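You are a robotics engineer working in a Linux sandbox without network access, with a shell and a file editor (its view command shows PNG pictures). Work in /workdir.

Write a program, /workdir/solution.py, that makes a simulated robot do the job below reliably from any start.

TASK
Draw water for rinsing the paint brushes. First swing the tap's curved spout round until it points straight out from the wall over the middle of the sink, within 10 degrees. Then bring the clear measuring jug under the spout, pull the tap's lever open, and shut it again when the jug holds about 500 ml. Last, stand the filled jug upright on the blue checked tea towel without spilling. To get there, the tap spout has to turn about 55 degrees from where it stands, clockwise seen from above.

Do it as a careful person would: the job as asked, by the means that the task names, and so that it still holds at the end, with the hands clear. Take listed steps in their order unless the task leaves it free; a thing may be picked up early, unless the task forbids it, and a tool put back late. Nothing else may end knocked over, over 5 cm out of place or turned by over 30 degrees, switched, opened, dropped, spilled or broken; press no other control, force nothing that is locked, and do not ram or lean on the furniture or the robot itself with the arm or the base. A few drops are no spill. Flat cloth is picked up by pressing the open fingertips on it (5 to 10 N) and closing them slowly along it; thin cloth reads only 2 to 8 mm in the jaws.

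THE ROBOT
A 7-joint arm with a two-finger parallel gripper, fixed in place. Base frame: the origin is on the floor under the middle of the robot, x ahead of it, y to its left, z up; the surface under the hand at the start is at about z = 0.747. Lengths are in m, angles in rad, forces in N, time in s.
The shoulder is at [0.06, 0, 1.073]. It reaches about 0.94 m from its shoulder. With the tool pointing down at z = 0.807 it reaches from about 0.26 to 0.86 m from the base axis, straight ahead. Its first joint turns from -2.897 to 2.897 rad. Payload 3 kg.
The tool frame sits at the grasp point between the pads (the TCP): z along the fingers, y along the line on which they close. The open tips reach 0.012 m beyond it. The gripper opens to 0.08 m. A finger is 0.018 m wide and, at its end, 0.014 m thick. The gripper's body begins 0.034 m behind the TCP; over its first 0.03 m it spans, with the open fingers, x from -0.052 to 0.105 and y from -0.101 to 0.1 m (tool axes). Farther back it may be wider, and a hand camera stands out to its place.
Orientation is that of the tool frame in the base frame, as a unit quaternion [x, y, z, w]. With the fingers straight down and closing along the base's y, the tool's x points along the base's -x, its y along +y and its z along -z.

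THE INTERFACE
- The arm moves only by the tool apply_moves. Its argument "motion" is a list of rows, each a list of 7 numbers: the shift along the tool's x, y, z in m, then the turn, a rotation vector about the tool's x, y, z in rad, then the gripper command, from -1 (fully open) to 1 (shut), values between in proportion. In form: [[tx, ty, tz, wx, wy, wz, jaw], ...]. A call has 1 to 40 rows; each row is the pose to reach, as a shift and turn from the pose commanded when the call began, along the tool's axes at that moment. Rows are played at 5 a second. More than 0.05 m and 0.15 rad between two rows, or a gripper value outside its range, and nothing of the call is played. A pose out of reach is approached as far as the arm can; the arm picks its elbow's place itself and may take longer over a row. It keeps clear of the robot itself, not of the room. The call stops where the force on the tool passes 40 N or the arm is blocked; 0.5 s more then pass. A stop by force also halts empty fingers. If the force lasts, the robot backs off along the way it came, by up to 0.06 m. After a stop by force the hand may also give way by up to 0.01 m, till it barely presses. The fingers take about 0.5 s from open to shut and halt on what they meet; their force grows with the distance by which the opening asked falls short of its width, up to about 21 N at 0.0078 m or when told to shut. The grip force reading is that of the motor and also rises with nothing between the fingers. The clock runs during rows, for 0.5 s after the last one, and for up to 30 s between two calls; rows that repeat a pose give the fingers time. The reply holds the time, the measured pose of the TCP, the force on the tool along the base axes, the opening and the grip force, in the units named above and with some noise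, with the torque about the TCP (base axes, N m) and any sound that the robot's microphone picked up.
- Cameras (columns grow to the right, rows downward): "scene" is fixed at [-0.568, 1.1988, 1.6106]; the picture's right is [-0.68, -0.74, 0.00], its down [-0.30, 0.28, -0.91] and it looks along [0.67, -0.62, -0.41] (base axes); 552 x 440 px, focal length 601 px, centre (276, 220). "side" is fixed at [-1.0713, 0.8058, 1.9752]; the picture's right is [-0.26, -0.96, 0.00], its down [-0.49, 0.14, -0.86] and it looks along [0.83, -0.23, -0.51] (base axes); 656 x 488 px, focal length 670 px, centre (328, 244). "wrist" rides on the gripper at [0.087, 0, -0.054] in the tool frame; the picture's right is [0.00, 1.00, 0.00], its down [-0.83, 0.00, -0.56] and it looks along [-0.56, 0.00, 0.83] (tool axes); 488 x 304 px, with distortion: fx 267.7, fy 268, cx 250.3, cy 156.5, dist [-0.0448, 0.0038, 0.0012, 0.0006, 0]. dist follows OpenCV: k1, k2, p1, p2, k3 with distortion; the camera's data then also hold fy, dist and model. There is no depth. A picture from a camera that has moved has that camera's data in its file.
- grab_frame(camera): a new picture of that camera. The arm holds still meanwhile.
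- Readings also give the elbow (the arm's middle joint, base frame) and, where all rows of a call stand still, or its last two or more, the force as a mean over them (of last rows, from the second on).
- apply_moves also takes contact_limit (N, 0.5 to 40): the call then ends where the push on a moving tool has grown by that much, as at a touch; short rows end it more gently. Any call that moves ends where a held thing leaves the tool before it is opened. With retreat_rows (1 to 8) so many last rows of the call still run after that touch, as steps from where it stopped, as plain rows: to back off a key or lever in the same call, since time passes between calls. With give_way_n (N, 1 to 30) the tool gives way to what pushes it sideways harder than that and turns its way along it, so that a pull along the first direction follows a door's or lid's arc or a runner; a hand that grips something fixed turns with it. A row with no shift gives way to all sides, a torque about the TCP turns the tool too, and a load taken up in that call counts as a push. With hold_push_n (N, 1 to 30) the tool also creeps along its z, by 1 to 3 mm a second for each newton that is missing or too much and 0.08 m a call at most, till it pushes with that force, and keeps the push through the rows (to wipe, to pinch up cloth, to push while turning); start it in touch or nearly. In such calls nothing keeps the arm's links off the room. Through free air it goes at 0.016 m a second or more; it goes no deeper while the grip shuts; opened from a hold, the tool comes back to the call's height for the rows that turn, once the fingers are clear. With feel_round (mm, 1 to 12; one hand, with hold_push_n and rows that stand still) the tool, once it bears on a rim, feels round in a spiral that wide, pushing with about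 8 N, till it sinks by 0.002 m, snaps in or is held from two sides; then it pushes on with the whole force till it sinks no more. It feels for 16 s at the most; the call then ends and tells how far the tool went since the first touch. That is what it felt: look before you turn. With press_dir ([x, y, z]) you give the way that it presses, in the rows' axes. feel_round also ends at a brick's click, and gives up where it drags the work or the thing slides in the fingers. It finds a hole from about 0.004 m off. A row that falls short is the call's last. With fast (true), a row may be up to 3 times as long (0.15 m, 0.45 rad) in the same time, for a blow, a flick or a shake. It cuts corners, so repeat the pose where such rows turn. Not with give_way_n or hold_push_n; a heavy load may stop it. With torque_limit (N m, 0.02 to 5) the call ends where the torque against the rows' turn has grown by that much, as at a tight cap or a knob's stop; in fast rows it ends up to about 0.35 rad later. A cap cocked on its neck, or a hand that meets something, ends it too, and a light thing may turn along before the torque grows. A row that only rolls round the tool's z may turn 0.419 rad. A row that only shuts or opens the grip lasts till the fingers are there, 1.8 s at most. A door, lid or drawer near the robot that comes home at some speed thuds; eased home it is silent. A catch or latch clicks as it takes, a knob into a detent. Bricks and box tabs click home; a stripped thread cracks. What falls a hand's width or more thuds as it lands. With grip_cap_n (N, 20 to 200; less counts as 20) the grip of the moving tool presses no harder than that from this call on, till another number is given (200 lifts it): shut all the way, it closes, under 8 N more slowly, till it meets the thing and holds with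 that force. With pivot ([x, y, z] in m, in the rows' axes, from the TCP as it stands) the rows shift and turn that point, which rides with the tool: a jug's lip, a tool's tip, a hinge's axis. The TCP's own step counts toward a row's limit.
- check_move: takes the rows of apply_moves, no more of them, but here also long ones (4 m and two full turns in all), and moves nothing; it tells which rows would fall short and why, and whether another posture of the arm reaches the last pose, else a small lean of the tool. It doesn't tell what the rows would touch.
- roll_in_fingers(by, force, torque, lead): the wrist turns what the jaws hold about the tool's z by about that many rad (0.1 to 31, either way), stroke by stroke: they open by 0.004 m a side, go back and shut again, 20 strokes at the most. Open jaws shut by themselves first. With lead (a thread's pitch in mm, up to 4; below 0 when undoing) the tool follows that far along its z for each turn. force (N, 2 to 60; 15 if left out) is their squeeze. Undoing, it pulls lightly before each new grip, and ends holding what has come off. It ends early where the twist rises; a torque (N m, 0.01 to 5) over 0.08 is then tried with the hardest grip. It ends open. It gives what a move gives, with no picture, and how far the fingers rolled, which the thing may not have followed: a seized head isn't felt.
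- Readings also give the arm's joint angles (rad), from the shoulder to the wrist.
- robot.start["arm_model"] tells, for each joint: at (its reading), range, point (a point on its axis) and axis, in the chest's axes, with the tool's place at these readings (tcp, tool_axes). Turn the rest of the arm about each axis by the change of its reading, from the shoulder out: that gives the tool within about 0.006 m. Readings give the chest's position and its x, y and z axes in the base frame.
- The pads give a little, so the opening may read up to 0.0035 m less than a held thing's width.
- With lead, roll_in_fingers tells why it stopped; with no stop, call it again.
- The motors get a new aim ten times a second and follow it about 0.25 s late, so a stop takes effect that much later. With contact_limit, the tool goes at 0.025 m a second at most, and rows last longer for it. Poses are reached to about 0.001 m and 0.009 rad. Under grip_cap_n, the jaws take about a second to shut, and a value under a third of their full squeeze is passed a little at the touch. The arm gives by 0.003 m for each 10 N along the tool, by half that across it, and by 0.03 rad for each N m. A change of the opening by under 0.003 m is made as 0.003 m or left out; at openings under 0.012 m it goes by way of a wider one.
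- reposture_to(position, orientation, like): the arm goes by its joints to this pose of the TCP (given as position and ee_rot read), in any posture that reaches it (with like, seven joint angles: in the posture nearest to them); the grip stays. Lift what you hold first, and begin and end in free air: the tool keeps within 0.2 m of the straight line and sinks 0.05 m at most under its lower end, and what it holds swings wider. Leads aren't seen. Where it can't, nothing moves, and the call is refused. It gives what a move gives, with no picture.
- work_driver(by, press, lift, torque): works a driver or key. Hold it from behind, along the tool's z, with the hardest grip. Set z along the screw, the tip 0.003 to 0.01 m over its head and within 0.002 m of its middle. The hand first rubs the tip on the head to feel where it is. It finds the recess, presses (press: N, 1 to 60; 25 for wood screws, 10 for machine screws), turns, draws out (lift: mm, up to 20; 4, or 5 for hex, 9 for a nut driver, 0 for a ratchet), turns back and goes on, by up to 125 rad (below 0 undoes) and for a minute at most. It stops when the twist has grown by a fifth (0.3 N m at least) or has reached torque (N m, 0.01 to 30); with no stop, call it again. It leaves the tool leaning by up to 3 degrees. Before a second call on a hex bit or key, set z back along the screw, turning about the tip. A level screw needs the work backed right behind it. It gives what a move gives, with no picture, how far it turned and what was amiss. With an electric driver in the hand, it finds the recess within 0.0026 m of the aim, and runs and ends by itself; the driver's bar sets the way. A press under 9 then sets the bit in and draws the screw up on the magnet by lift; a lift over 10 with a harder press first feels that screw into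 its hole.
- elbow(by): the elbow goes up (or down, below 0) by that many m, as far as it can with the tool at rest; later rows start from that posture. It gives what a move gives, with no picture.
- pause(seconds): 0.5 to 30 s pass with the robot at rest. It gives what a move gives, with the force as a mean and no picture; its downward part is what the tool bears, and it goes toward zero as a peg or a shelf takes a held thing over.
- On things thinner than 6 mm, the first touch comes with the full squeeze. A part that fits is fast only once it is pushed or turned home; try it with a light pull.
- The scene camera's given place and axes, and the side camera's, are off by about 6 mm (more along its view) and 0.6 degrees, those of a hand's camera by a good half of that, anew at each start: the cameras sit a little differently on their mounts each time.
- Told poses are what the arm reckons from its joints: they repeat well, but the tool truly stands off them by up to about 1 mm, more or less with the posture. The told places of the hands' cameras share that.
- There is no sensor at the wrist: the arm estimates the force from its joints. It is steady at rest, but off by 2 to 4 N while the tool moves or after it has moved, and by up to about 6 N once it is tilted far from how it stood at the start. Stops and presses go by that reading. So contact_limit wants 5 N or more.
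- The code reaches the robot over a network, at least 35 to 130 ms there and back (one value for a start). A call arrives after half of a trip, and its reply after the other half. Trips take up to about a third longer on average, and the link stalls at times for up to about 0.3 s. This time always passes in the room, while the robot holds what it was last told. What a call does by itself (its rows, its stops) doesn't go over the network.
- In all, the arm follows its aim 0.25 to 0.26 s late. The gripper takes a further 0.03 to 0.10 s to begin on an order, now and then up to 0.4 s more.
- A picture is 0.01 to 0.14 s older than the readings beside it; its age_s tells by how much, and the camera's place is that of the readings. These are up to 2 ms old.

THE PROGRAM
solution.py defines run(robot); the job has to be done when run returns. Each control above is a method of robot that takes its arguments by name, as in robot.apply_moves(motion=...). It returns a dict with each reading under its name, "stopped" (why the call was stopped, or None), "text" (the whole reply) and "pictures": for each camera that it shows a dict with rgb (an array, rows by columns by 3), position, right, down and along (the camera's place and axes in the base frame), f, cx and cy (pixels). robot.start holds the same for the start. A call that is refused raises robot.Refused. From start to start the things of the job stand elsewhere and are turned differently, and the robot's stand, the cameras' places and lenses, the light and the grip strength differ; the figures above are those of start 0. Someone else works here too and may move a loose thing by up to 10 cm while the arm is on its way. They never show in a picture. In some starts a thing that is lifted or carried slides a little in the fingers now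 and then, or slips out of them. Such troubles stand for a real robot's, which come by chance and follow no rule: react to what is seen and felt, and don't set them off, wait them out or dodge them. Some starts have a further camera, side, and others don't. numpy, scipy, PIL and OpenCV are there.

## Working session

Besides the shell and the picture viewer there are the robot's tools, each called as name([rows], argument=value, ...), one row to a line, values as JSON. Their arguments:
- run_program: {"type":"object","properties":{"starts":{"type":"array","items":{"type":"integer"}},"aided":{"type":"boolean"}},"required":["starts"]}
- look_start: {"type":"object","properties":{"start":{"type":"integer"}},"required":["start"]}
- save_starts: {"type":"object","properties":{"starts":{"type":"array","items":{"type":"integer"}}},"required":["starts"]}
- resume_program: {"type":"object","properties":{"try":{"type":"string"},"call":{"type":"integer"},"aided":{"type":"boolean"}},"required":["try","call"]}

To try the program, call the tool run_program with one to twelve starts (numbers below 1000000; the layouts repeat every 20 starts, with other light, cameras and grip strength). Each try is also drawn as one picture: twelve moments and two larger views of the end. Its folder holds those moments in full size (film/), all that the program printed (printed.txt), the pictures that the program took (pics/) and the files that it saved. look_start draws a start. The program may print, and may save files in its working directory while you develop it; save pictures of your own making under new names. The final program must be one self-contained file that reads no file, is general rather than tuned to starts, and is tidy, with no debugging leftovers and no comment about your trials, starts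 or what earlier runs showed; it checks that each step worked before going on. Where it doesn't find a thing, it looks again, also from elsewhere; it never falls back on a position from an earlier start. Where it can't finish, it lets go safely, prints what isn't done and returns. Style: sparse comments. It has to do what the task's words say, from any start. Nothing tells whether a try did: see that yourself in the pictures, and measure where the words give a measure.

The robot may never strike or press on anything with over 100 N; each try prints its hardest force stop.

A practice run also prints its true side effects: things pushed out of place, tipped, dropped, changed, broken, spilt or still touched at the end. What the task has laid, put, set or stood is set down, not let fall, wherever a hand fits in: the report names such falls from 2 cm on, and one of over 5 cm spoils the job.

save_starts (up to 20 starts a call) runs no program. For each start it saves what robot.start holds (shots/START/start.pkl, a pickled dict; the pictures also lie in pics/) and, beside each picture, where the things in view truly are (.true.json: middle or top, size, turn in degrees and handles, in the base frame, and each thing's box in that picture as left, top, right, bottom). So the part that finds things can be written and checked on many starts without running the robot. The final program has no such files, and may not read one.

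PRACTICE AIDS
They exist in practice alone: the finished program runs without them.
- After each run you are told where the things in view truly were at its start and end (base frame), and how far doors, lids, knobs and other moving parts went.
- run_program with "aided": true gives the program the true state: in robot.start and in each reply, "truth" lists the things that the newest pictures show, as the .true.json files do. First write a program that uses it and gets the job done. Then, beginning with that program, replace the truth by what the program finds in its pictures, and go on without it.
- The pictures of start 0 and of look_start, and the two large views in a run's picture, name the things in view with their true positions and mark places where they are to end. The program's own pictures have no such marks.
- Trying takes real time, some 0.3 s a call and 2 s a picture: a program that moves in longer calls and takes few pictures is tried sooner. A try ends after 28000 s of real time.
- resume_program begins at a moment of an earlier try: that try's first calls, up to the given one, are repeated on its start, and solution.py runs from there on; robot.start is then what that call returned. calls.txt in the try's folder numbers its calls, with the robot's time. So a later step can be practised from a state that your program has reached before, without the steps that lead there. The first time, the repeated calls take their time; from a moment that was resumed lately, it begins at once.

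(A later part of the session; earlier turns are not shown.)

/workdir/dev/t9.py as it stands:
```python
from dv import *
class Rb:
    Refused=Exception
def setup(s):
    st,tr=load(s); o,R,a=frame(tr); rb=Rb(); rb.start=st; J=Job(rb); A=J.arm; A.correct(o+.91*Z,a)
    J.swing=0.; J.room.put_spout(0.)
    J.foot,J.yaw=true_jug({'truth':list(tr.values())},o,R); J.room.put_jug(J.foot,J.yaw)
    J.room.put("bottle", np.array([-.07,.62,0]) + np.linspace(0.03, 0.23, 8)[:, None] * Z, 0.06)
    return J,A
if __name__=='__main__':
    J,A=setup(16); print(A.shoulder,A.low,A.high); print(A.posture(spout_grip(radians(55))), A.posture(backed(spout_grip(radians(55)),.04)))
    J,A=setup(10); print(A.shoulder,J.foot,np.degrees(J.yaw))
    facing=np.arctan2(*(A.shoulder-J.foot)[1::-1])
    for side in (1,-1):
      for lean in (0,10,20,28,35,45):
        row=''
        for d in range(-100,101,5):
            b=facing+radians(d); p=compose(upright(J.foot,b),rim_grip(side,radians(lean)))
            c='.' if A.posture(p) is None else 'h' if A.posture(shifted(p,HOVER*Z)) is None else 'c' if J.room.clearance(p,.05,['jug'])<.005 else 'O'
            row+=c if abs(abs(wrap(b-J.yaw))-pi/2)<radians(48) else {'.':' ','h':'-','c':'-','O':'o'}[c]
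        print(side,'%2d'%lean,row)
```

View /tmp/a.png

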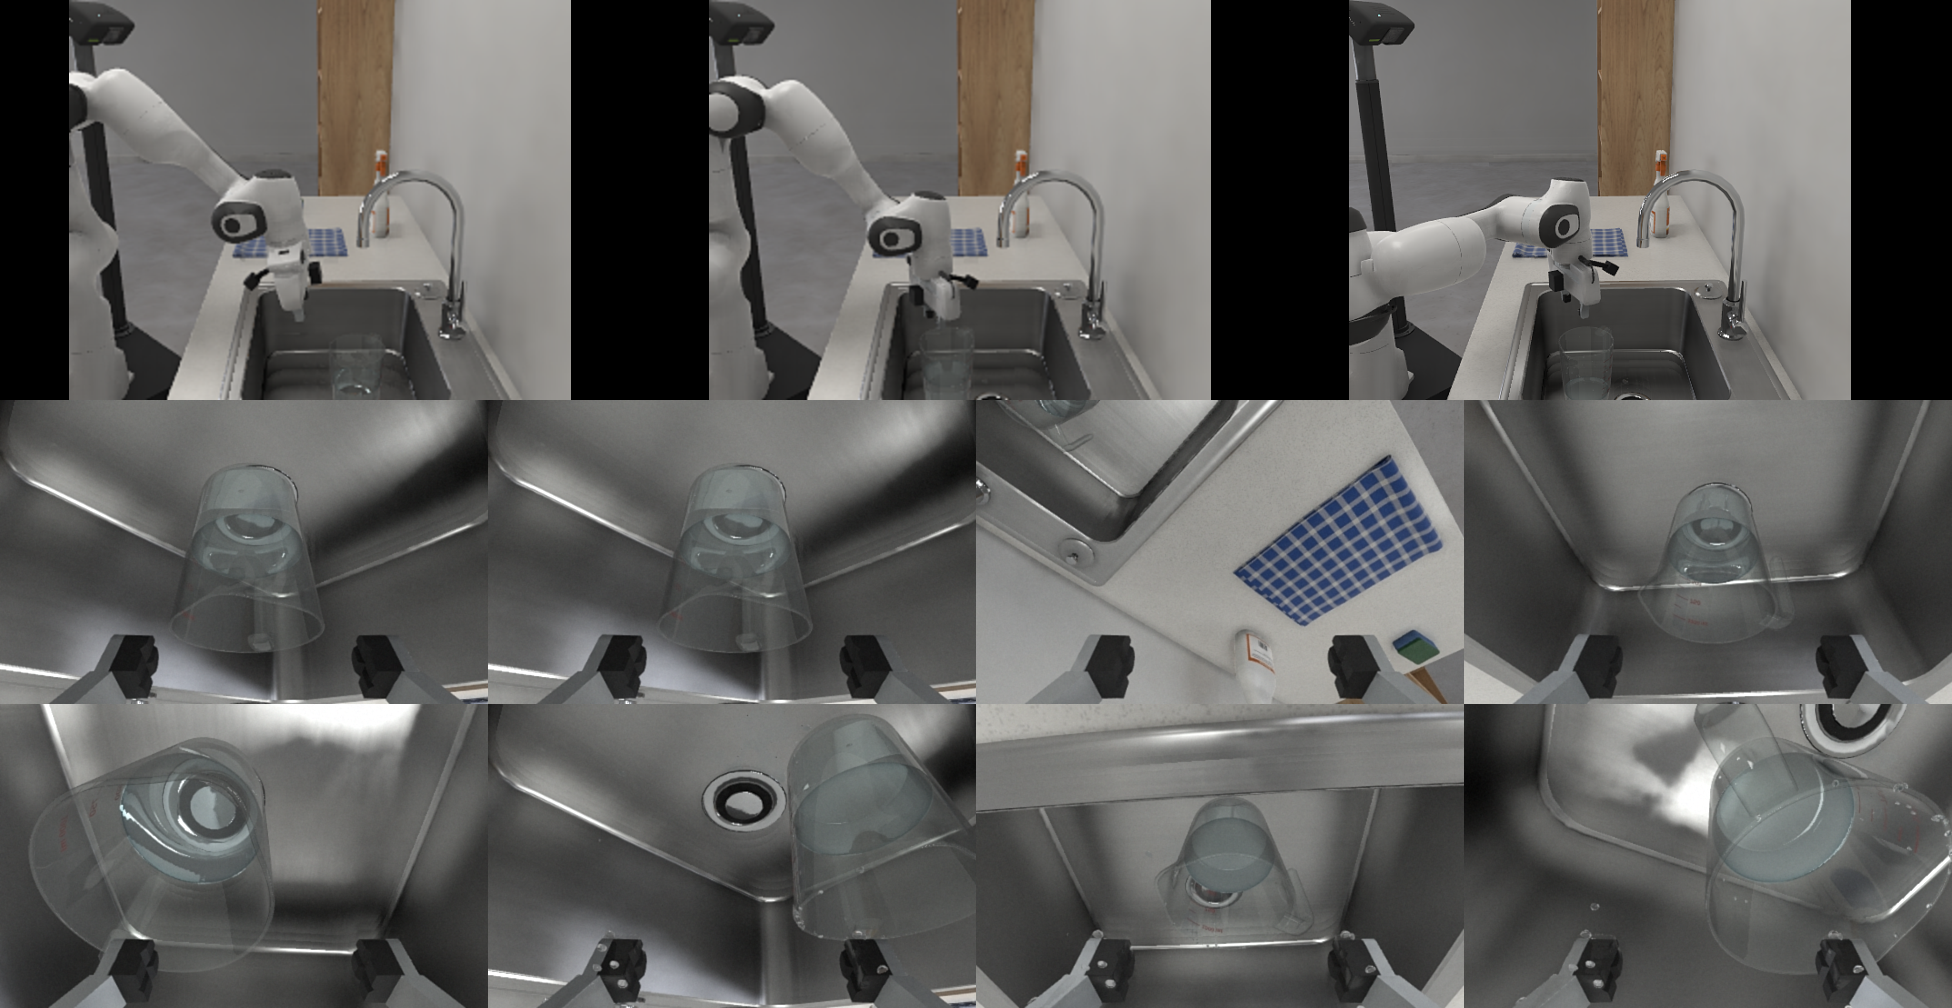

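```bash
cd /workdir; cat > solution.py <<'E'
def run(robot):
    print(robot.start["text"])
    print({k: v for k, v in robot.start.items() if k not in ("text", "pictures", "arm_model", "truth")})
    print(robot.start["arm_model"]["range"] if "arm_model" in robot.start else None)
E
cat dev/inj3.py; cat dev/t22.py; ls dev
```

```text
# fault injection
_J3 = Job
class Job(_J3):
    def __init__(s, robot):
        super().__init__(robot); s.used = 0
        T = robot.start['truth']; T = T['things'] if isinstance(T, dict) else T
        yaw = round([t for t in T if t['name'] == 'measuring jug'][0]['yaw'])
        s.mode = {105: 'E', -8: 'E', 121: 'B', -92: 'E', -38: 'B', 126: 'B', -159: 'E', 177: 'B'}[yaw]; log('MODE', s.mode)
    def plan_move(s, goal, leans, leeway):
        if s.mode == 'A' and s.volume and s.used < 2:
            s.used += 1; return None
        if s.mode == 'B' and s.volume and s.used < 2:
            s.used += 1
            return None if s.used == 1 else super().plan_move(goal + [0.03, -0.05, 0], [28, 35], leeway)
        return super().plan_move(goal, leans, leeway)
    def watch_level(s):
        if s.mode == 'E' and not s.used:
            s.used = 1; return 0.0
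        return super().watch_level()
    def carry(s, stops):
        n = {'C': 0 if s.volume else None, 'D': 1, 'F': 4 if s.volume else None}.get(s.mode)
        if n is not None and not s.used:
            s.used = 1; super().carry(stops[:n]); s.arm.set_jaw(0.016, 3); s.arm.set_jaw(0, 3); log('DROP', s.holding)
            if not s.holding: return
        super().carry(stops)
from t9 import *
import sys,time
rng=np.random.default_rng(int(sys.argv[1]))
def fake(A):
    def swing_to(pose,joints):
        A.aim=A.to_base(pose); A.reading=dict(A.reading); A.reading['joint angles']=joints; A.n+=1; return True
    A.swing_to=swing_to; A.shoot=lambda camera='wrist':None; A.develop=lambda s:None; A.n=0
TOWEL=np.array([-.347,.553,.004])
def attempt(J,A,goal,start):
    A.swing_to(start,A.posture(start)); A.n=0; J.room.put_jug(J.foot,J.yaw)
    try: J.view_of(J.foot+.07*Z,55,.3)
    except Unfinished: return 'NOVIEW%s'%J.foot[:2].round(2)
    t=time.process_time(); g=J.plan_move(goal,[0,10],48); tag=''
    if g is None: tag='S'; g=J.plan_move(DRAIN if in_basin(J.foot)>0 else np.array([-.2,.37,0]),[0,10,20,28,35],58); tag='S%d,%.0fs,'%(round(1e3*(.145-g[1][0][2])) if g else 0,time.process_time()-t)
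    if g is None and in_basin(J.foot)>0 and J.swing==0:
        J.swing=SPOUT_ASIDE; J.room.put_spout(J.swing); r='A'+attempt(J,A,goal,viewpoint(np.array(SPOUT_VIEWS[0][0]),*SPOUT_VIEWS[0][1:])); J.swing=0.; J.room.put_spout(0.); return r
    if g is None: return 'FAIL%s/%d'%(J.foot[:2].round(2),np.degrees(J.yaw))
    if not A.travel(compose(upright(J.foot+HOVER*Z,g[0]),g[1])): return 'NOTRAVEL%s/%d'%(J.foot[:2].round(2),np.degrees(J.yaw))
    return tag+str(A.n)
for s in map(int,sys.argv[2:]):
    J,A=setup(s); fake(A); f0=J.foot.copy(); y0=J.yaw; row=[]; sv=viewpoint(np.array(SURVEY_VIEWS[0][0]),*SURVEY_VIEWS[0][1:])
    for k in range(1):
        J.foot=f0.copy(); J.yaw=y0
        if k:
            while True:
                J.foot=f0+level_dir(np.array(rng.uniform(0,7)))*.1
                if J.foot[1]>.32 and J.foot[0]<0.0 and norm(J.foot-[-.07,.62,0])>.15: break
            J.yaw=rng.uniform(0,7)
        row.append(attempt(J,A,DRAIN,sv))
    row.append('| sink')
    for k in range(14):
        J.foot=DRAIN+level_dir(np.array(rng.uniform(-1.6,1.6) if k<10 else rng.uniform(0,7)))*(rng.uniform(.06,.1) if k>1 else 0); J.foot[0]=min(J.foot[0],-.052-.055); J.yaw=rng.uniform(0,7)
        row.append(attempt(J,A,DRAIN if k%2 and k>1 else TOWEL,WATCH if k%2 and k>1 else sv))
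    row.append('| towel')
    for k in range(3):
        J.foot=TOWEL*[1,1,0]+level_dir(np.array(rng.uniform(0,7)))*.1; J.yaw=rng.uniform(0,7)
        row.append(attempt(J,A,TOWEL,sv))
    J.foot=DRAIN; J.room.put_jug(J.foot,0.)
    print(s,*row,'watch %.0f'%(1e3*A.clearance(A.posture(WATCH))),flush=True)
a.py
b.py
c.py
clr.py
common.py
dv.py
e1.py
e2.py
e3.py
e4.py
e5.py
final_v1.py
inj1.py
inj2.py
inj3.py
kin.py
lib0.py
lib1.py
mk.sh
old
p1.py
p1b.py
p2.py
p3.py
p4.py
p5.py
pr.sh
rec.py
sc.png
sd.png
sh.py
sm.py
t.png
t1.py
t10.py
t11.py
t12.py
t13.py
t14.py
t15.py
t16.py
t17.py
t18.py
t19.py
t2.png
t2.py
t20.py
t21.py
t22.py
t23.py
t3.py
t30.py
t31.py
t32.py
t33.py
t34.py
t35.py
t36.py
t37.py
t38.py
t4.py
t5.py
t6.py
t7.py
t8.py
t9.py
v1.py
wr.png
```

resume_program(try="022_start119", call=132, aided=true)

```text
start 119: the program ran to its end; ended at 203 s after 0 calls; force stops 0; side effects: jug is still touched; picture: runs/023_start119/film.png
truly, at the start (base frame, m): tap spout middle [0.67, 0.438, 1.182], turned to 55.0 degrees (shut 0.0, open 60.0); measuring jug middle [0.372, 0.743, 0.982], turned 126.0 degrees; tea towel middle [0.021, 0.655, 0.913], its own corners [[0.22, 0.692, 0.911], [0.215, 0.694, 0.913], [0.211, 0.689, 0.914], [0.208, 0.686, 0.916]], 26% lying open
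truly, at the end (base frame, m): tap spout middle [0.602, 0.459, 1.182], turned to 0.9 degrees (shut 0.0, open 60.0); measuring jug middle [0.479, 0.363, 0.819], turned 152.0 degrees; tea towel middle [0.021, 0.655, 0.913], its own corners [[0.22, 0.692, 0.911], [0.215, 0.694, 0.913], [0.211, 0.689, 0.914], [0.208, 0.686, 0.916]], 26% lying open; tap lever middle [0.698, 0.473, 0.982], turned to -0.0 degrees (shut 0.0, open 40.0); plug middle [0.518, 0.645, 0.926], turned -45.0 degrees
truly, parts that move: tap spout turns from 0 (shut) to 60 (open) degrees: 55 at the start, 0.9 to 55 on the way, 0.9 at the end; tap lever turns from 0 (shut) to 40 (open) degrees: -0 at the start, -0 to 28 on the way, -0 at the end; spray bottle trigger turns from 0 (shut) to 20 (open) degrees: -0 at the start, -0 to -0 on the way, -0 at the end
clock: 203.2
position: [0.4492, 0.3334, 0.9046]
ee_rot: [0.512, 0.858, 0.028, 0.019]
contact_force: [1.3, -1.4, -4.3]
moment: [0.18, 0.2, -0.11]
opening: 0.0033
grip_force: 27.0
joint angles: [-0.705, 1.614, 1.667, 2.278, -1.602, 1.644, -3.643]
elbow: [0.3539, -0.1421, 1.0669]
out of reach, approached as far as the arm can: row 14 (row 14: joint 7 at its end (1 is at the shoulder); short by 0.009 m and 0.122 rad)
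joints allow a turn about the tool's z of: [5.585, 0.0]
chest position: [0.0001, 0.0002, 1.0731]
chest axes: [[1.0, -0.0001, -0.0001], [0.0001, 1.0, 0.0], [0.0001, 0.0, 1.0]]
{'stopped': None, 'clock': 203.2, 'position': [0.4492, 0.3334, 0.9046], 'ee_rot': [0.512, 0.858, 0.028, 0.019], 'contact_force': [1.3, -1.4, -4.3], 'moment': [0.18, 0.2, -0.11], 'opening': 0.0033, 'grip_force': 27.0, 'joint angles': [-0.705, 1.614, 1.667, 2.278, -1.602, 1.644, -3.643], 'elbow': [0.3539, -0.1421, 1.0669], 'out of reach, approached as far as the arm can': 'row 14 (row 14: joint 7 at its end (1 is at the shoulder); short by 0.009 m and 0.122 rad)', "joints allow a turn about the tool's z of": [5.585, 0.0], 'chest position': [0.0001, 0.0002, 1.0731], 'chest axes': [[1.0, -0.0001, -0.0001], [0.0001, 1.0, 0.0], [0.0001, 0.0, 1.0]]}
[[-2.86234, 2.86234], [-1.72788, 1.72788], [-2.86234, 2.86234], [0.10472, 3.03687], [-2.86234, 2.86234], [-0.57596, 3.12414], [-3.64774, 2.07694]]
```

resume_program(try="022_start119", call=117, aided=true)

```text
start 119: the program ran to its end; ended at 176 s after 0 calls; force stops 0; side effects: none; picture: runs/024_start119/film.png
truly, at the start (base frame, m): tap spout middle [0.67, 0.438, 1.182], turned to 55.0 degrees (shut 0.0, open 60.0); measuring jug middle [0.372, 0.743, 0.982], turned 126.0 degrees; tea towel middle [0.021, 0.655, 0.913], its own corners [[0.22, 0.692, 0.911], [0.215, 0.694, 0.913], [0.211, 0.689, 0.914], [0.208, 0.686, 0.916]], 26% lying open
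truly, at the end (base frame, m): tap spout middle [0.602, 0.459, 1.182], turned to 0.9 degrees (shut 0.0, open 60.0); measuring jug middle [0.418, 0.334, 0.812], turned 102.0 degrees; tea towel middle [0.021, 0.655, 0.913], its own corners [[0.22, 0.692, 0.911], [0.215, 0.694, 0.913], [0.211, 0.689, 0.914], [0.208, 0.686, 0.916]], 26% lying open; tap lever middle [0.698, 0.473, 0.982], turned to -0.0 degrees (shut 0.0, open 40.0); plug middle [0.518, 0.645, 0.926], turned -45.0 degrees
truly, parts that move: tap spout turns from 0 (shut) to 60 (open) degrees: 55 at the start, 0.9 to 55 on the way, 0.9 at the end; tap lever turns from 0 (shut) to 40 (open) degrees: -0 at the start, -0 to 28 on the way, -0 at the end; spray bottle trigger turns from 0 (shut) to 20 (open) degrees: -0 at the start, -0 to -0 on the way, -0 at the end
clock: 175.5
position: [0.4357, 0.3377, 0.9295]
ee_rot: [0.924, -0.382, 0.012, -0.033]
contact_force: [1.3, 0.6, -0.3]
moment: [0.08, 0.04, -0.02]
opening: 0.0
grip_force: 18.9
joint angles: [0.684, 0.065, 0.047, 2.419, 0.003, 0.59, -1.63]
elbow: [0.1369, 0.0679, 1.3829]
joints allow a turn about the tool's z of: [3.665, -1.92]
chest position: [0.0, 0.0002, 1.0731]
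chest axes: [[1.0, 0.0, 0.0], [0.0, 1.0, 0.0], [0.0, 0.0, 1.0]]
stopped in row 3: the held thing left the tool; the commanded pose is now the measured one
{'stopped': 'stopped in row 3: the held thing left the tool; the commanded pose is now the measured one', 'clock': 175.5, 'position': [0.4357, 0.3377, 0.9295], 'ee_rot': [0.924, -0.382, 0.012, -0.033], 'contact_force': [1.3, 0.6, -0.3], 'moment': [0.08, 0.04, -0.02], 'opening': 0.0, 'grip_force': 18.9, 'joint angles': [0.684, 0.065, 0.047, 2.419, 0.003, 0.59, -1.63], 'elbow': [0.1369, 0.0679, 1.3829], "joints allow a turn about the tool's z of": [3.665, -1.92], 'chest position': [0.0, 0.0002, 1.0731], 'chest axes': [[1.0, 0.0, 0.0], [0.0, 1.0, 0.0], [0.0, 0.0, 1.0]], 'stopped in row 3': 'the held thing left the tool; the commanded pose is now the measured one'}
[[-2.86234, 2.86234], [-1.72788, 1.72788], [-2.86234, 2.86234], [0.10472, 3.03687], [-2.86234, 2.86234], [-0.57596, 3.12414], [-3.64774, 2.07694]]
```

resume_program(try="022_start119", call=116, aided=true)

```text
start 119: the program ran to its end; ended at 174 s after 0 calls; force stops 0; side effects: jug is still touched; picture: runs/025_start119/film.png
truly, at the start (base frame, m): tap spout middle [0.67, 0.438, 1.182], turned to 55.0 degrees (shut 0.0, open 60.0); measuring jug middle [0.372, 0.743, 0.982], turned 126.0 degrees; tea towel middle [0.021, 0.655, 0.913], its own corners [[0.22, 0.692, 0.911], [0.215, 0.694, 0.913], [0.211, 0.689, 0.914], [0.208, 0.686, 0.916]], 26% lying open
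truly, at the end (base frame, m): tap spout middle [0.602, 0.459, 1.182], turned to 0.9 degrees (shut 0.0, open 60.0); measuring jug middle [0.511, 0.38, 0.816], turned 101.0 degrees; tea towel middle [0.021, 0.655, 0.913], its own corners [[0.22, 0.692, 0.911], [0.215, 0.694, 0.913], [0.211, 0.689, 0.914], [0.208, 0.686, 0.916]], 26% lying open; tap lever middle [0.698, 0.473, 0.982], turned to -0.0 degrees (shut 0.0, open 40.0); plug middle [0.518, 0.645, 0.926], turned -45.0 degrees
truly, parts that move: tap spout turns from 0 (shut) to 60 (open) degrees: 55 at the start, 0.9 to 55 on the way, 0.9 at the end; tap lever turns from 0 (shut) to 40 (open) degrees: -0 at the start, -0 to 28 on the way, -0 at the end; spray bottle trigger turns from 0 (shut) to 20 (open) degrees: -0 at the start, -0 to -0 on the way, -0 at the end
clock: 174.1
position: [0.4776, 0.331, 0.9028]
ee_rot: [0.923, -0.383, 0.012, -0.03]
contact_force: [-0.1, -0.2, -8.5]
moment: [0.12, -0.07, -0.19]
opening: 0.003
grip_force: 27.1
joint angles: [0.653, 0.19, 0.016, 2.328, 0.01, 0.559, -1.696]
elbow: [0.1709, 0.0869, 1.3679]
joints allow a turn about the tool's z of: [3.84, -2.094]
chest position: [0.0001, 0.0003, 1.0731]
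chest axes: [[1.0, 0.0, -0.0001], [0.0, 1.0, -0.0001], [0.0001, 0.0001, 1.0]]
{'stopped': None, 'clock': 174.1, 'position': [0.4776, 0.331, 0.9028], 'ee_rot': [0.923, -0.383, 0.012, -0.03], 'contact_force': [-0.1, -0.2, -8.5], 'moment': [0.12, -0.07, -0.19], 'opening': 0.003, 'grip_force': 27.1, 'joint angles': [0.653, 0.19, 0.016, 2.328, 0.01, 0.559, -1.696], 'elbow': [0.1709, 0.0869, 1.3679], "joints allow a turn about the tool's z of": [3.84, -2.094], 'chest position': [0.0001, 0.0003, 1.0731], 'chest axes': [[1.0, 0.0, -0.0001], [0.0, 1.0, -0.0001], [0.0001, 0.0001, 1.0]]}
[[-2.86234, 2.86234], [-1.72788, 1.72788], [-2.86234, 2.86234], [0.10472, 3.03687], [-2.86234, 2.86234], [-0.57596, 3.12414], [-3.64774, 2.07694]]
```

```bash
cd /workdir/runs; ls | awk -F_ '{print $1}' | uniq -c | tr '\n' ' '; echo; for d in $(ls -d 01[5-9]_*/ 020_*/ | head -60); do [ -f $d/log.txt ] && { echo == $d; grep -E "carry|set_down" $d/log.txt | tail -9 | head -5 | cut -c1-150; }; done | head -120
```

```text
      1 002       1 003       1 004       1 005       1 006       1 007       1 009       1 010      12 011       4 012      12 013       2 014       4 015      12 016       4 017       8 018       1 019       6 020      12 021      12 022       1 023       1 024       1 025 
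== 015_start1/
#28 45.7 carry apply p[-400  350  151] F[ 0  0 -1] op3.0 q0.0 JUG [-354  379   34] yaw 93 tilt 0 spout 0.2 towel [-350  548]
#29 48.5 carry apply p[-314  250  153] F[ 0  0 -1] op3.0 q-0.0 JUG [-259  245   37] yaw 57 tilt 0 spout 0.2 lever -0.0 towel [-350  548]
#30 50.9 carry apply p[-309   90  153] F[ 1  1 -2] op3.0 q-0.2 JUG [-255   85   37] yaw 57 tilt 0 spout 0.2 lever -0.0 towel [-350  548]
#31 52.4 carry apply p[-309   90  153] F[1 1 0] op15.9 q-0.2 JUG [-283  -18 -210] yaw -34 tilt 84 spout 0.2 lever -0.0 towel [-350  548] TXT heard: th
#32 53.8 carry apply p[-309   90  153] F[1 1 0] op0.0 q-0.2 JUG [-199  -93 -219] yaw -43 tilt 86 spout 0.2 lever -0.0 towel [-350  548]
== 015_start14/
#103 145.7 carry apply p[-280   30    7] F[ 1 -1 -7] op3.2 q-0.0 JUG [-223   26 -112] yaw 124 tilt 1 spout 0.6 lever -0.0 towel [-350  548]
#104 147.9 carry apply p[-309   90  153] F[ 0  2 -7] op3.2 q0.1 JUG [-253   86   33] yaw 124 tilt 1 spout 0.6 lever -0.0 towel [-350  548]
#105 150.2 carry apply p[-314  250  153] F[ 0 -1 -6] op3.2 q0.3 JUG [-258  246   33] yaw 124 tilt 1 spout 0.6 lever -0.0 towel [-350  548]
#106 151.1 carry apply p[-314  250  153] F[-2  1  1] op16.1 q0.3 STOP stopped in row 1: the force on the tool passed its limit at 40 N (the readings a
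#107 152.4 carry apply p[-314  250  153] F[-1  0  1] op3.8 q0.3 JUG [-255  246    2] yaw 127 tilt 1 spout 0.6 lever -0.0 towel [-350  548]
== 015_start6/
#42 69.5 carry apply p[-296   81  -33] F[ 0 -1 -3] op4.4 q-0.1 JUG [-237   84 -151] yaw -133 tilt 1 spout 0.3 lever -0.0 towel [-350  549]
#43 71.2 carry apply p[-254    0  -32] F[ 1 -1  1] op4.4 q-0.1 JUG [-195    3 -150] yaw -133 tilt 0 spout 0.3 lever -0.0 towel [-350  549]
#44 73.6 set_down apply p[-254    0  -53] F[-1  0  1] op4.4 q-0.1 STOP stopped in row 9: the force on the tool changed by as much as was asked; the co
#115 172.9 carry apply p[-254    1  -33] F[-2 -1 -6] op4.4 q0.0 JUG [-195    3 -151] yaw -132 tilt 0 spout 0.3 lever -0.0 towel [-350  549]
#116 174.1 carry apply p[-280   30    7] F[ 1 -2 -7] op4.4 q0.0 JUG [-220   33 -111] yaw -132 tilt 0 spout 0.3 lever -0.0 towel [-350  549]
== 015_start7/
#108 155.8 carry apply p[-314  250  153] F[ 0  0 -2] op15.6 q0.3 JUG [-263  245    0] yaw 79 tilt 2 spout 0.1 lever -0.0 towel [-350  548]
#109 157.2 carry apply p[-314  250  153] F[ 2  0 -1] op3.6 q0.3 JUG [-256  247    2] yaw 82 tilt 1 spout 0.1 lever -0.0 towel [-350  548]
#110 158.6 carry apply p[-307  227  153] F[0 1 2] op3.6 q0.3 STOP stopped in row 5: the force on the tool passed its limit at 45 N (the readings are f
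#111 160.4 set_down apply p[-307  227  153] F[1 1 1] op3.2 q0.3 STOP stopped in row 6: the force on the tool changed by as much as was asked; the comm
#112 162.2 set_down apply p[-307  227  153] F[0 1 1] op3.2 q0.3 STOP stopped in row 6: the force on the tool changed by as much as was asked; the comm
== 016_start29/
#31 48.8 carry apply p[-279   30   18] F[-3 -1 -2] op4.6 q-0.4 JUG [-219   23  -98] yaw 88 tilt 1 spout 0.9 lever -0.0 towel [-350  548]
#32 49.9 carry apply p[-254    0   -7] F[-2  0 -3] op4.6 q-0.4 JUG [-195   -6 -124] yaw 88 tilt 1 spout 0.9 lever -0.0 towel [-350  548]
#33 53.7 set_down apply p[-254    0  -54] F[-2  0 -1] op4.6 q-0.4 STOP stopped in row 16: the force on the tool changed by as much as was asked; the c
#148 171.4 carry apply p[-258   -1   -8] F[-2 -1 -7] op4.6 q-0.1 JUG [-198   -6 -128] yaw 89 tilt 1 spout 0.9 lever -0.0 towel [-350  548]
#149 172.6 carry apply p[-280   30   18] F[-1  1 -7] op4.6 q-0.1 JUG [-219   24 -102] yaw 89 tilt 1 spout 0.9 lever -0.0 towel [-350  548]
== 016_start30/
#56 94.5 carry apply p[-279   30   18] F[-1  0 -3] op2.7 q-0.3 JUG [-223   28  -98] yaw 101 tilt 0 spout -0.1 lever -0.0 towel [-350  548]
#57 95.8 carry apply p[-254    0   -7] F[-1  1 -4] op2.7 q-0.3 JUG [-197   -2 -123] yaw 101 tilt 0 spout -0.1 lever -0.0 towel [-350  548]
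#58 99.6 set_down apply p[-254   -1  -54] F[ 0  1 -2] op2.7 q-0.3 STOP stopped in row 16: the force on the tool changed by as much as was asked; the c
#125 193.5 carry apply p[-257    1   -8] F[ 0  0 -8] op3.0 q0.0 JUG [-201   -2 -128] yaw 101 tilt 1 spout -0.1 lever -0.0 towel [-350  548]
#126 194.8 carry apply p[-279   30   18] F[-1 -1 -6] op3.0 q0.1 JUG [-223   27 -101] yaw 101 tilt 0 spout -0.1 lever -0.0 towel [-350  548]
== 016_start31/
#33 52.7 carry apply p[-255    0   -5] F[ 1  0 -2] op4.3 q-0.3 JUG [-197    1 -130] yaw -69 tilt 4 spout 1.6 lever -0.0 towel [-349  549]
#34 56.3 set_down apply p[-255    0  -50] F[ 2 -1  1] op4.3 q-0.2 STOP stopped in row 15: the force on the tool changed by as much as was asked; the c
#116 156.3 carry apply p[-258   11   -7] F[ 2 -2 -8] op4.6 q-0.0 JUG [-201    8 -128] yaw -68 tilt 1 spout 1.6 lever -0.0 towel [-349  549]
#117 157.3 carry apply p[-279   30   17] F[ 1  1 -6] op4.6 q0.0 JUG [-222   28 -102] yaw -68 tilt 1 spout 1.6 lever -0.0 towel [-349  549]
#118 159.4 carry apply p[-309   90  163] F[ 1  0 -5] op4.6 q0.1 JUG [-252   88   44] yaw -68 tilt 0 spout 1.6 lever -0.0 towel [-349  549]
== 016_start32/
#54 90.4 set_down apply p[-254    0  -51] F[-2 -2  2] op3.8 q-0.1 STOP stopped in row 16: the force on the tool changed by as much as was asked; the c
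#127 186.7 carry apply p[-257   -1   -7] F[ 0 -2 -7] op3.8 q0.0 JUG [-203   -6 -129] yaw 104 tilt 1 spout 0.3 lever -0.0 towel [-350  548]
#128 187.8 carry apply p[-280   30   17] F[ 0 -2 -6] op3.8 q0.0 JUG [-224   25 -104] yaw 104 tilt 1 spout 0.3 lever -0.0 towel [-350  548]
#129 190.0 carry apply p[-309   90  162] F[ 0 -3 -8] op3.8 q0.1 JUG [-254   85   41] yaw 104 tilt 1 spout 0.3 lever -0.0 towel [-350  548]
#130 192.5 carry apply p[-314  250  163] F[-1 -2 -7] op3.8 q0.3 JUG [-259  245   41] yaw 104 tilt 1 spout 0.3 towel [-350  548]
== 016_start33/
#32 54.4 carry apply p[-279   30   17] F[ 0  0 -2] op2.9 q-0.2 JUG [-225   28 -102] yaw 56 tilt 0 spout 0.4 lever -0.0 towel [-350  548]
#33 55.6 carry apply p[-254    0   -7] F[ 2  1 -3] op2.9 q-0.2 JUG [-199   -2 -126] yaw 56 tilt 0 spout 0.4 lever -0.0 towel [-350  548]
#34 59.3 set_down apply p[-254    0  -51] F[ 1  1 -3] op2.9 q-0.2 STOP stopped in row 15: the force on the tool changed by as much as was asked; the c
#106 158.1 carry apply p[-256    0   -7] F[ 1  1 -6] op2.9 q0.0 JUG [-203   -3 -128] yaw 57 tilt 1 spout 0.4 lever -0.0 towel [-350  548]
#107 159.3 carry apply p[-279   30   18] F[ 1  2 -5] op2.9 q0.0 JUG [-225   28 -101] yaw 56 tilt 0 spout 0.4 lever -0.0 towel [-350  548]
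== 016_start34/
#54 85.4 carry apply p[-250   86   -8] F[0 0 0] op2.7 q-0.0 JUG [-193   83 -125] yaw 124 tilt 0 spout 0.2 lever -0.0 towel [-350  548]
#55 86.9 carry apply p[-255    0   -7] F[0 1 1] op2.7 q-0.1 JUG [-198   -3 -124] yaw 124 tilt 0 spout 0.2 lever -0.0 towel [-350  548]
#56 90.8 set_down apply p[-254    0  -53] F[0 0 2] op2.7 q-0.1 STOP stopped in row 16: the force on the tool changed by as much as was asked; the comm
#129 186.6 carry apply p[-257    0   -8] F[-1  0 -6] op3.0 q-0.0 JUG [-201   -4 -127] yaw 124 tilt 1 spout 0.2 lever -0.0 towel [-350  548]
#130 187.8 carry apply p[-280   30   18] F[-2  1 -6] op3.0 q0.0 JUG [-223   27 -101] yaw 124 tilt 0 spout 0.2 lever -0.0 towel [-350  548]
== 016_start35/
#32 49.4 carry apply p[-280   30   18] F[0 2 0] op4.6 q-0.2 JUG [-220   31 -100] yaw -135 tilt 0 spout 0.4 lever -0.0 towel [-350  548]
#33 50.5 carry apply p[-254    0   -7] F[0 2 0] op4.6 q-0.2 JUG [-195    2 -125] yaw -135 tilt 0 spout 0.4 lever -0.0 towel [-350  548]
#34 54.3 set_down apply p[-254    0  -53] F[-1  2  3] op4.6 q-0.2 STOP stopped in row 16: the force on the tool changed by as much as was asked; the c
#110 152.5 carry apply p[-255    0   -8] F[ 1  1 -4] op4.6 q0.0 JUG [-197    1 -128] yaw -135 tilt 1 spout 0.4 lever -0.0 towel [-350  548]
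#111 153.7 carry apply p[-280   30   18] F[ 1  2 -6] op4.6 q0.1 JUG [-222   31 -101] yaw -135 tilt 0 spout 0.4 lever -0.0 towel [-350  548]
== 016_start36/
#33 54.2 carry apply p[-255    0   -8] F[0 2 0] op4.2 q-0.2 JUG [-201   -1 -126] yaw 47 tilt 0 spout 0.5 lever -0.0 towel [-350  548]
#34 58.1 set_down apply p[-254   -1  -53] F[0 2 3] op4.2 q-0.2 STOP stopped in row 16: the force on the tool changed by as much as was asked; the comm
#102 155.1 carry apply p[-257   -1   -8] F[-1  2 -7] op4.5 q-0.0 JUG [-204   -2 -128] yaw 47 tilt 1 spout 0.5 lever -0.0 towel [-350  548]
#103 156.3 carry apply p[-280   30   18] F[ 0  1 -7] op4.5 q0.0 JUG [-226   29 -102] yaw 47 tilt 1 spout 0.5 lever -0.0 towel [-350  548]
#104 158.5 carry apply p[-310   90  163] F[-1  1 -5] op4.5 q0.1 JUG [-256   88   43] yaw 47 tilt 1 spout 0.5 lever -0.0 towel [-350  548]
== 016_start37/
#56 92.4 set_down apply p[-254    0  -45] F[-1  1  0] op3.4 q-0.1 STOP stopped in row 14: the force on the tool changed by as much as was asked; the c
#57 93.8 set_down apply p[-253    1  -46] F[-1  0 -2] op3.4 q-0.1 STOP stopped in row 4: the force on the tool changed by as much as was asked; the co
#58 95.1 set_down apply p[-254    0  -47] F[ 1  1 -1] op3.4 q-0.1 STOP stopped in row 4: the force on the tool changed by as much as was asked; the co
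#134 194.0 carry apply p[-256    1   -9] F[ 1  2 -5] op2.9 q-0.1 JUG [-200   -1 -127] yaw -101 tilt 1 spout 0.8 lever -0.0 towel [-350  548]
#135 195.2 carry apply p[-280   30   18] F[-1  1 -6] op2.9 q-0.0 JUG [-224   29 -100] yaw -101 tilt 1 spout 0.8 lever -0.0 towel [-350  548]
== 016_start38/
#32 52.9 carry apply p[-279   30   18] F[-2  1  0] op4.7 q-0.3 JUG [-221   33 -100] yaw -111 tilt 0 spout -0.1 lever -0.0 towel [-350  548]
#33 54.1 carry apply p[-254    0   -7] F[-2  0  0] op4.7 q-0.3 JUG [-197    3 -126] yaw -111 tilt 0 spout -0.1 lever -0.0 towel [-350  548]
#34 57.8 set_down apply p[-254    0  -52] F[ 0 -1  1] op4.7 q-0.3 STOP stopped in row 16: the force on the tool changed by as much as was asked; the c
#105 151.2 carry apply p[-255    2  -10] F[-1  0 -7] op4.3 q0.0 JUG [-197    6 -129] yaw -109 tilt 1 spout -0.1 lever -0.0 towel [-350  548]
#106 152.5 carry apply p[-279   30   18] F[ 0 -1 -8] op4.3 q0.1 JUG [-221   33 -100] yaw -109 tilt 1 spout -0.1 lever -0.0 towel [-350  548]
== 016_start39/
#33 52.3 carry apply p[-254    0   -7] F[ 0 -2 -1] op3.0 q-0.2 JUG [-200   -4 -127] yaw 56 tilt 1 spout 0.2 lever -0.0 towel [-350  548]
#34 55.9 set_down apply p[-254    1  -51] F[ 1 -2 -1] op3.0 q-0.2 STOP stopped in row 15: the force on the tool changed by as much as was asked; the c
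#106 150.6 carry apply p[-257    0   -7] F[ 1 -3 -7] op3.0 q0.0 JUG [-204   -2 -127] yaw 56 tilt 1 spout 0.2 lever -0.0 towel [-350  548]
#107 151.7 carry apply p[-279   29   17] F[ 1 -4 -8] op3.0 q0.0 JUG [-225   27 -102] yaw 56 tilt 0 spout 0.2 lever -0.0 towel [-350  548]
#108 153.9 carry apply p[-310   90  163] F[ 2 -2 -7] op3.0 q0.1 JUG [-256   89   43] yaw 56 tilt 0 spout 0.2 lever -0.0 towel [-350  548]
== 016_start40/
#57 97.2 set_down apply p[-254   -1  -53] F[0 1 0] op2.9 q0.1 STOP stopped in row 16: the force on the tool changed by as much as was asked; the comma
#127 197.3 carry apply p[-257    0   -9] F[ 0  1 -8] op2.9 q0.0 JUG [-200   -3 -127] yaw 101 tilt 1 spout 0.5 lever -0.0 towel [-350  548]
#128 198.5 carry apply p[-280   30   17] F[ 3  0 -8] op2.9 q0.0 JUG [-223   27 -100] yaw 101 tilt 0 spout 0.5 lever -0.0 towel [-350  548]
#129 200.8 carry apply p[-309   90  163] F[ 0  1 -7] op2.9 q0.1 JUG [-253   87   32] yaw 101 tilt 1 spout 0.5 lever -0.0 towel [-350  548]
#130 203.2 carry apply p[-314  250  163] F[ 0 -1 -6] op2.9 q0.3 JUG [-257  247   32] yaw 101 tilt 0 spout 0.5 towel [-350  548]
== 017_start16/
#56 94.2 set_down apply p[-254    0  -46] F[0 0 2] op4.2 q0.1 STOP stopped in row 4: the force on the tool changed by as much as was asked; the comman
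#123 184.8 carry apply p[-253   -5   -7] F[ 1  1 -7] op4.5 q0.1 JUG [-200   -6 -128] yaw 47 tilt 1 spout 0.3 lever -0.0 towel [-350  548]
#124 186.0 carry apply p[-279   30   18] F[ 1  0 -7] op4.5 q0.1 JUG [-227   31 -102] yaw 48 tilt 1 spout 0.3 lever -0.0 towel [-350  548]
#125 188.2 carry apply p[-309   90  162] F[-1  1 -7] op4.5 q0.2 JUG [-256   90   39] yaw 48 tilt 1 spout 0.3 lever -0.0 towel [-350  548]
#126 190.5 carry apply p[-314  251  163] F[ 0  0 -8] op4.5 q0.3 JUG [-261  251   40] yaw 48 tilt 1 spout 0.3 towel [-350  548]
== 017_start29/
#33 53.4 set_down apply p[-254   -1  -54] F[-2  0  1] op4.3 q-0.3 STOP stopped in row 16: the force on the tool changed by as much as was asked; the c
#108 147.5 carry apply p[-252   -6   -6] F[ 0 -1 -6] op4.6 q-0.0 JUG [-196   -8 -128] yaw 86 tilt 1 spout 1.2 lever -0.0 towel [-350  548]
#109 148.6 carry apply p[-280   30   17] F[-2 -1 -5] op4.6 q0.0 JUG [-223   28 -104] yaw 86 tilt 1 spout 1.2 lever -0.0 towel [-350  548]
#110 150.8 carry apply p[-309   90  163] F[ 0  0 -7] op4.6 q0.1 JUG [-253   88   42] yaw 86 tilt 1 spout 1.2 lever -0.0 towel [-350  548]
#111 153.1 carry apply p[-314  250  163] F[-2 -1 -6] op4.6 q0.3 JUG [-258  248   41] yaw 86 tilt 1 spout 1.2 towel [-350  548]
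== 017_start30/
#44 75.0 carry apply p[-279   30   18] F[-1  1 -2] op3.0 q-0.2 JUG [-223   27  -98] yaw 101 tilt 1 spout 0.0 lever -0.0 towel [-350  548]
#45 76.2 carry apply p[-254    0   -7] F[-1  0 -2] op3.0 q-0.2 JUG [-198   -4 -123] yaw 101 tilt 1 spout 0.0 lever -0.0 towel [-350  548]
#46 80.1 set_down apply p[-254    0  -54] F[ 0  0 -1] op3.0 q-0.2 STOP stopped in row 16: the force on the tool changed by as much as was asked; the c
#111 170.6 carry apply p[-256   -1   -8] F[ 0  0 -8] op3.0 q0.0 JUG [-201   -4 -127] yaw 101 tilt 1 spout 0.0 lever -0.0 towel [-350  548]
#112 171.8 carry apply p[-280   30   17] F[ 0  0 -8] op3.0 q0.1 JUG [-224   28 -102] yaw 101 tilt 1 spout 0.0 lever -0.0 towel [-350  548]
== 017_start31/
#32 51.2 carry apply p[-280   30   19] F[ 2 -1  0] op3.2 q-0.3 JUG [-222   29 -102] yaw -78 tilt 1 spout 1.0 lever -0.0 towel [-349  549]
#33 52.4 carry apply p[-254    0   -6] F[ 0 -1 -2] op3.2 q-0.3 JUG [-197   -1 -126] yaw -78 tilt 1 spout 1.0 lever -0.0 towel [-349  549]
#34 56.1 set_down apply p[-254    0  -51] F[ 2 -1  2] op3.2 q-0.2 STOP stopped in row 16: the force on the tool changed by as much as was asked; the c
#100 147.2 carry apply p[-254   -4   -9] F[ 1  1 -6] op2.9 q0.0 JUG [-200   -1 -127] yaw -79 tilt 1 spout 1.0 lever -0.0 towel [-349  549]
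#101 148.4 carry apply p[-280   30   18] F[ 0 -2 -5] op2.9 q0.0 JUG [-225   31 -100] yaw -79 tilt 0 spout 1.0 lever -0.0 towel [-349  549]
```

View /workdir/runs/025_start119/film.png

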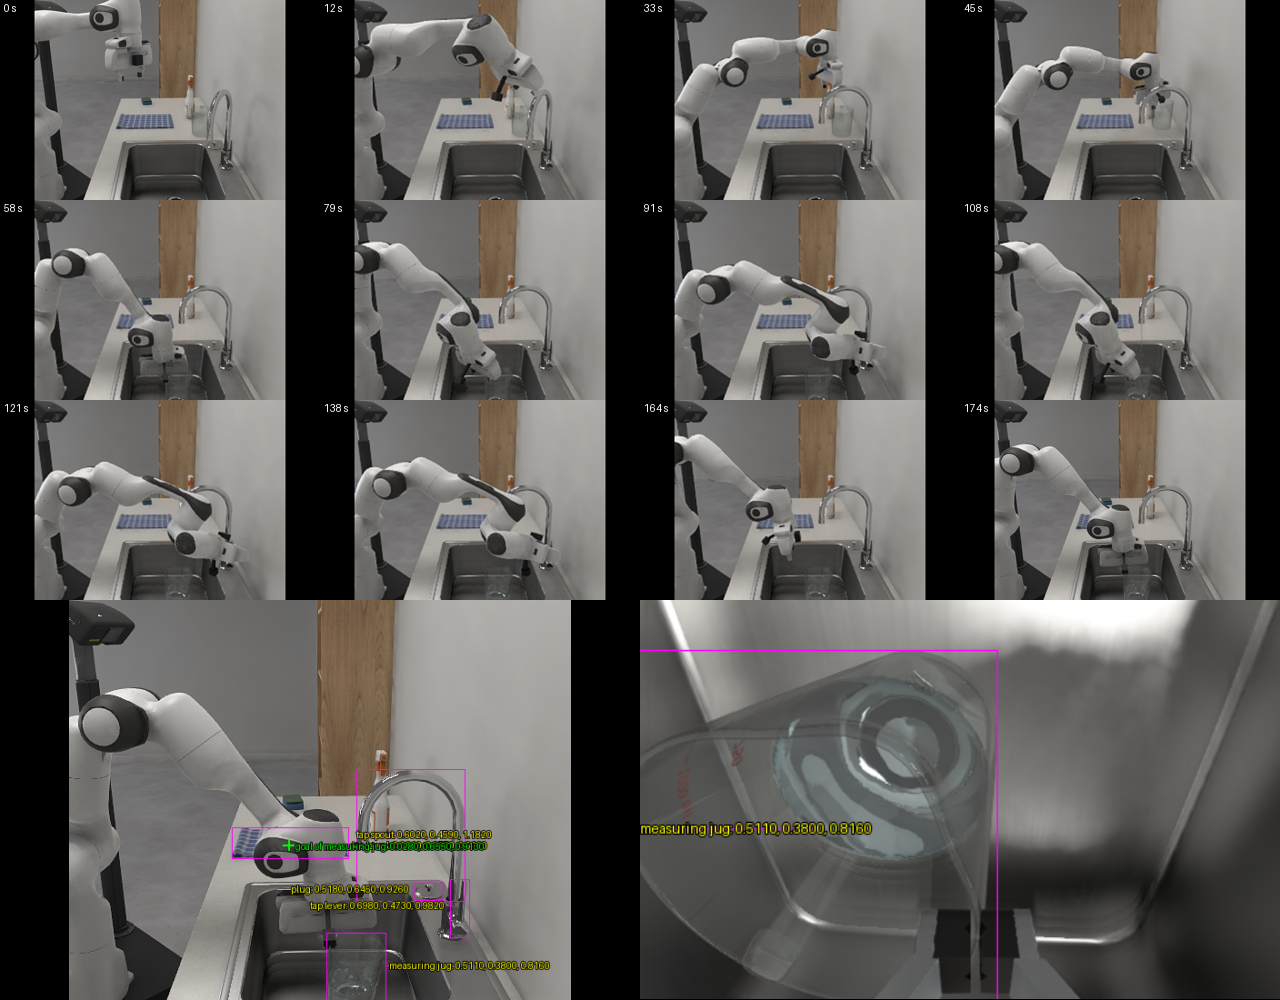

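```bash
cd /workdir; cat > solution.py <<'E'
import numpy as np
from scipy.spatial.transform import Rotation
def show(r, tag):
    T = r.get('truth'); T = T['things'] if isinstance(T, dict) else T
    J = [t for t in (T or []) if t['name'] == 'measuring jug']
    print(tag, r['clock'], r['position'], r['contact_force'], r['opening'], r['grip_force'], r['stopped'], J and (J[0]['foot_top_z'], J[0]['tilt']))
def run(robot):
    r = robot.start; show(r, 'start')
    R = Rotation.from_quat(r['ee_rot']).as_matrix()
    up = np.array([0, 0, 1.]) @ R
    r = robot.apply_moves(motion=[list(up * z) + [0, 0, 0, 1] for z in (.0094, .0356, .045)]); show(r, 'lift')
    for k in range(10):
        r = robot.apply_moves(motion=[[0, 0, 0, 0, 0, 0, 1]]); show(r, 'hold')
E
```

```text
(no output)
```

resume_program(try="022_start119", call=115, aided=true)

```text
start 119: the program ran to its end; ended at 182 s after 11 calls; force stops 0; side effects: jug is still touched; picture: runs/026_start119/film.png
truly, at the start (base frame, m): tap spout middle [0.67, 0.438, 1.182], turned to 55.0 degrees (shut 0.0, open 60.0); measuring jug middle [0.372, 0.743, 0.982], turned 126.0 degrees; tea towel middle [0.021, 0.655, 0.913], its own corners [[0.22, 0.692, 0.911], [0.215, 0.694, 0.913], [0.211, 0.689, 0.914], [0.208, 0.686, 0.916]], 26% lying open
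truly, at the end (base frame, m): tap spout middle [0.602, 0.459, 1.182], turned to 0.9 degrees (shut 0.0, open 60.0); measuring jug middle [0.508, 0.378, 0.818], turned 101.0 degrees; tea towel middle [0.021, 0.655, 0.913], its own corners [[0.22, 0.692, 0.911], [0.215, 0.694, 0.913], [0.211, 0.689, 0.914], [0.208, 0.686, 0.916]], 26% lying open; tap lever middle [0.698, 0.473, 0.982], turned to -0.0 degrees (shut 0.0, open 40.0); plug middle [0.518, 0.645, 0.926], turned -45.0 degrees
truly, parts that move: tap spout turns from 0 (shut) to 60 (open) degrees: 55 at the start, 0.9 to 55 on the way, 0.9 at the end; tap lever turns from 0 (shut) to 40 (open) degrees: -0 at the start, -0 to 28 on the way, -0 at the end; spray bottle trigger turns from 0 (shut) to 20 (open) degrees: -0 at the start, -0 to -0 on the way, -0 at the end
start 172.9 [0.4782, 0.3306, 0.8585] [1.0, 0.6, 0.4] 0.003 26.7 None ([0.74, 0.885], 0)
lift 174.1 [0.4775, 0.3301, 0.9021] [-0.2, -0.2, -9.1] 0.0033 27.2 None ([0.734, 0.902], 7)
hold 174.8 [0.4773, 0.3308, 0.9035] [-0.3, -0.4, -6.6] 0.0037 27.7 None ([0.731, 0.904], 9)
hold 175.7 [0.4778, 0.3309, 0.9042] [-1.1, -0.6, -7.0] 0.0037 27.3 None ([0.731, 0.905], 9)
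hold 176.5 [0.4775, 0.3305, 0.9038] [-0.2, -0.4, -5.9] 0.0037 27.0 None ([0.731, 0.904], 9)
hold 177.3 [0.4775, 0.3305, 0.9037] [0.0, -0.2, -6.0] 0.0037 26.8 None ([0.731, 0.904], 9)
hold 178.0 [0.4776, 0.3306, 0.9038] [0.7, -1.0, -5.5] 0.0037 26.8 None ([0.733, 0.904], 8)
hold 178.8 [0.4776, 0.3306, 0.9038] [0.8, -0.3, -4.7] 0.0037 27.1 None ([0.733, 0.904], 8)
hold 179.6 [0.4776, 0.3305, 0.9038] [0.6, -0.4, -4.8] 0.0037 26.8 None ([0.733, 0.904], 8)
hold 180.3 [0.4775, 0.3305, 0.9038] [0.5, -0.4, -4.7] 0.0037 27.3 None ([0.733, 0.904], 8)
hold 181.1 [0.4775, 0.3305, 0.9038] [0.6, -0.4, -4.7] 0.0037 27.3 None ([0.733, 0.904], 8)
hold 181.9 [0.4775, 0.3305, 0.9038] [0.7, -0.4, -4.7] 0.0037 27.1 None ([0.733, 0.904], 8)
```

```bash
cd /workdir; cat > solution.py <<'E'
import numpy as np
from scipy.spatial.transform import Rotation
def show(r, tag):
    T = r.get('truth'); T = T['things'] if isinstance(T, dict) else T
    J = [t for t in (T or []) if t['name'] == 'measuring jug']
    print(tag, r['clock'], r['position'][2], r['contact_force'], r['opening'], r['grip_force'], r['stopped'], J and (J[0]['foot_top_z'], J[0]['tilt']))
def run(robot):
    r = robot.start; show(r, 'start')
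    R = Rotation.from_quat(r['ee_rot']).as_matrix()
    up = np.array([0, 0, 1.]) @ R
    def go(zs, jaw, tag):
        show(robot.apply_moves(motion=[list(up * z) + [0, 0, 0, jaw] for z in zs]), tag)
    for k in range(5):
        go(np.linspace(0, .008, 4)[1:], 1, 'slow')
    go(np.linspace(0, -.04, 12)[1:], 1, 'down')
    for k in range(4):
        go([0, 0, 0], 0, 'open')
        go([0] * 5, 1, 'shut')
        go((.0094, .0356, .045), 1, 'lift')
        go([0] * 10, 1, 'hold')
        go(np.linspace(0, -.045, 12)[1:], 1, 'down')
E
```

```text
(no output)
```

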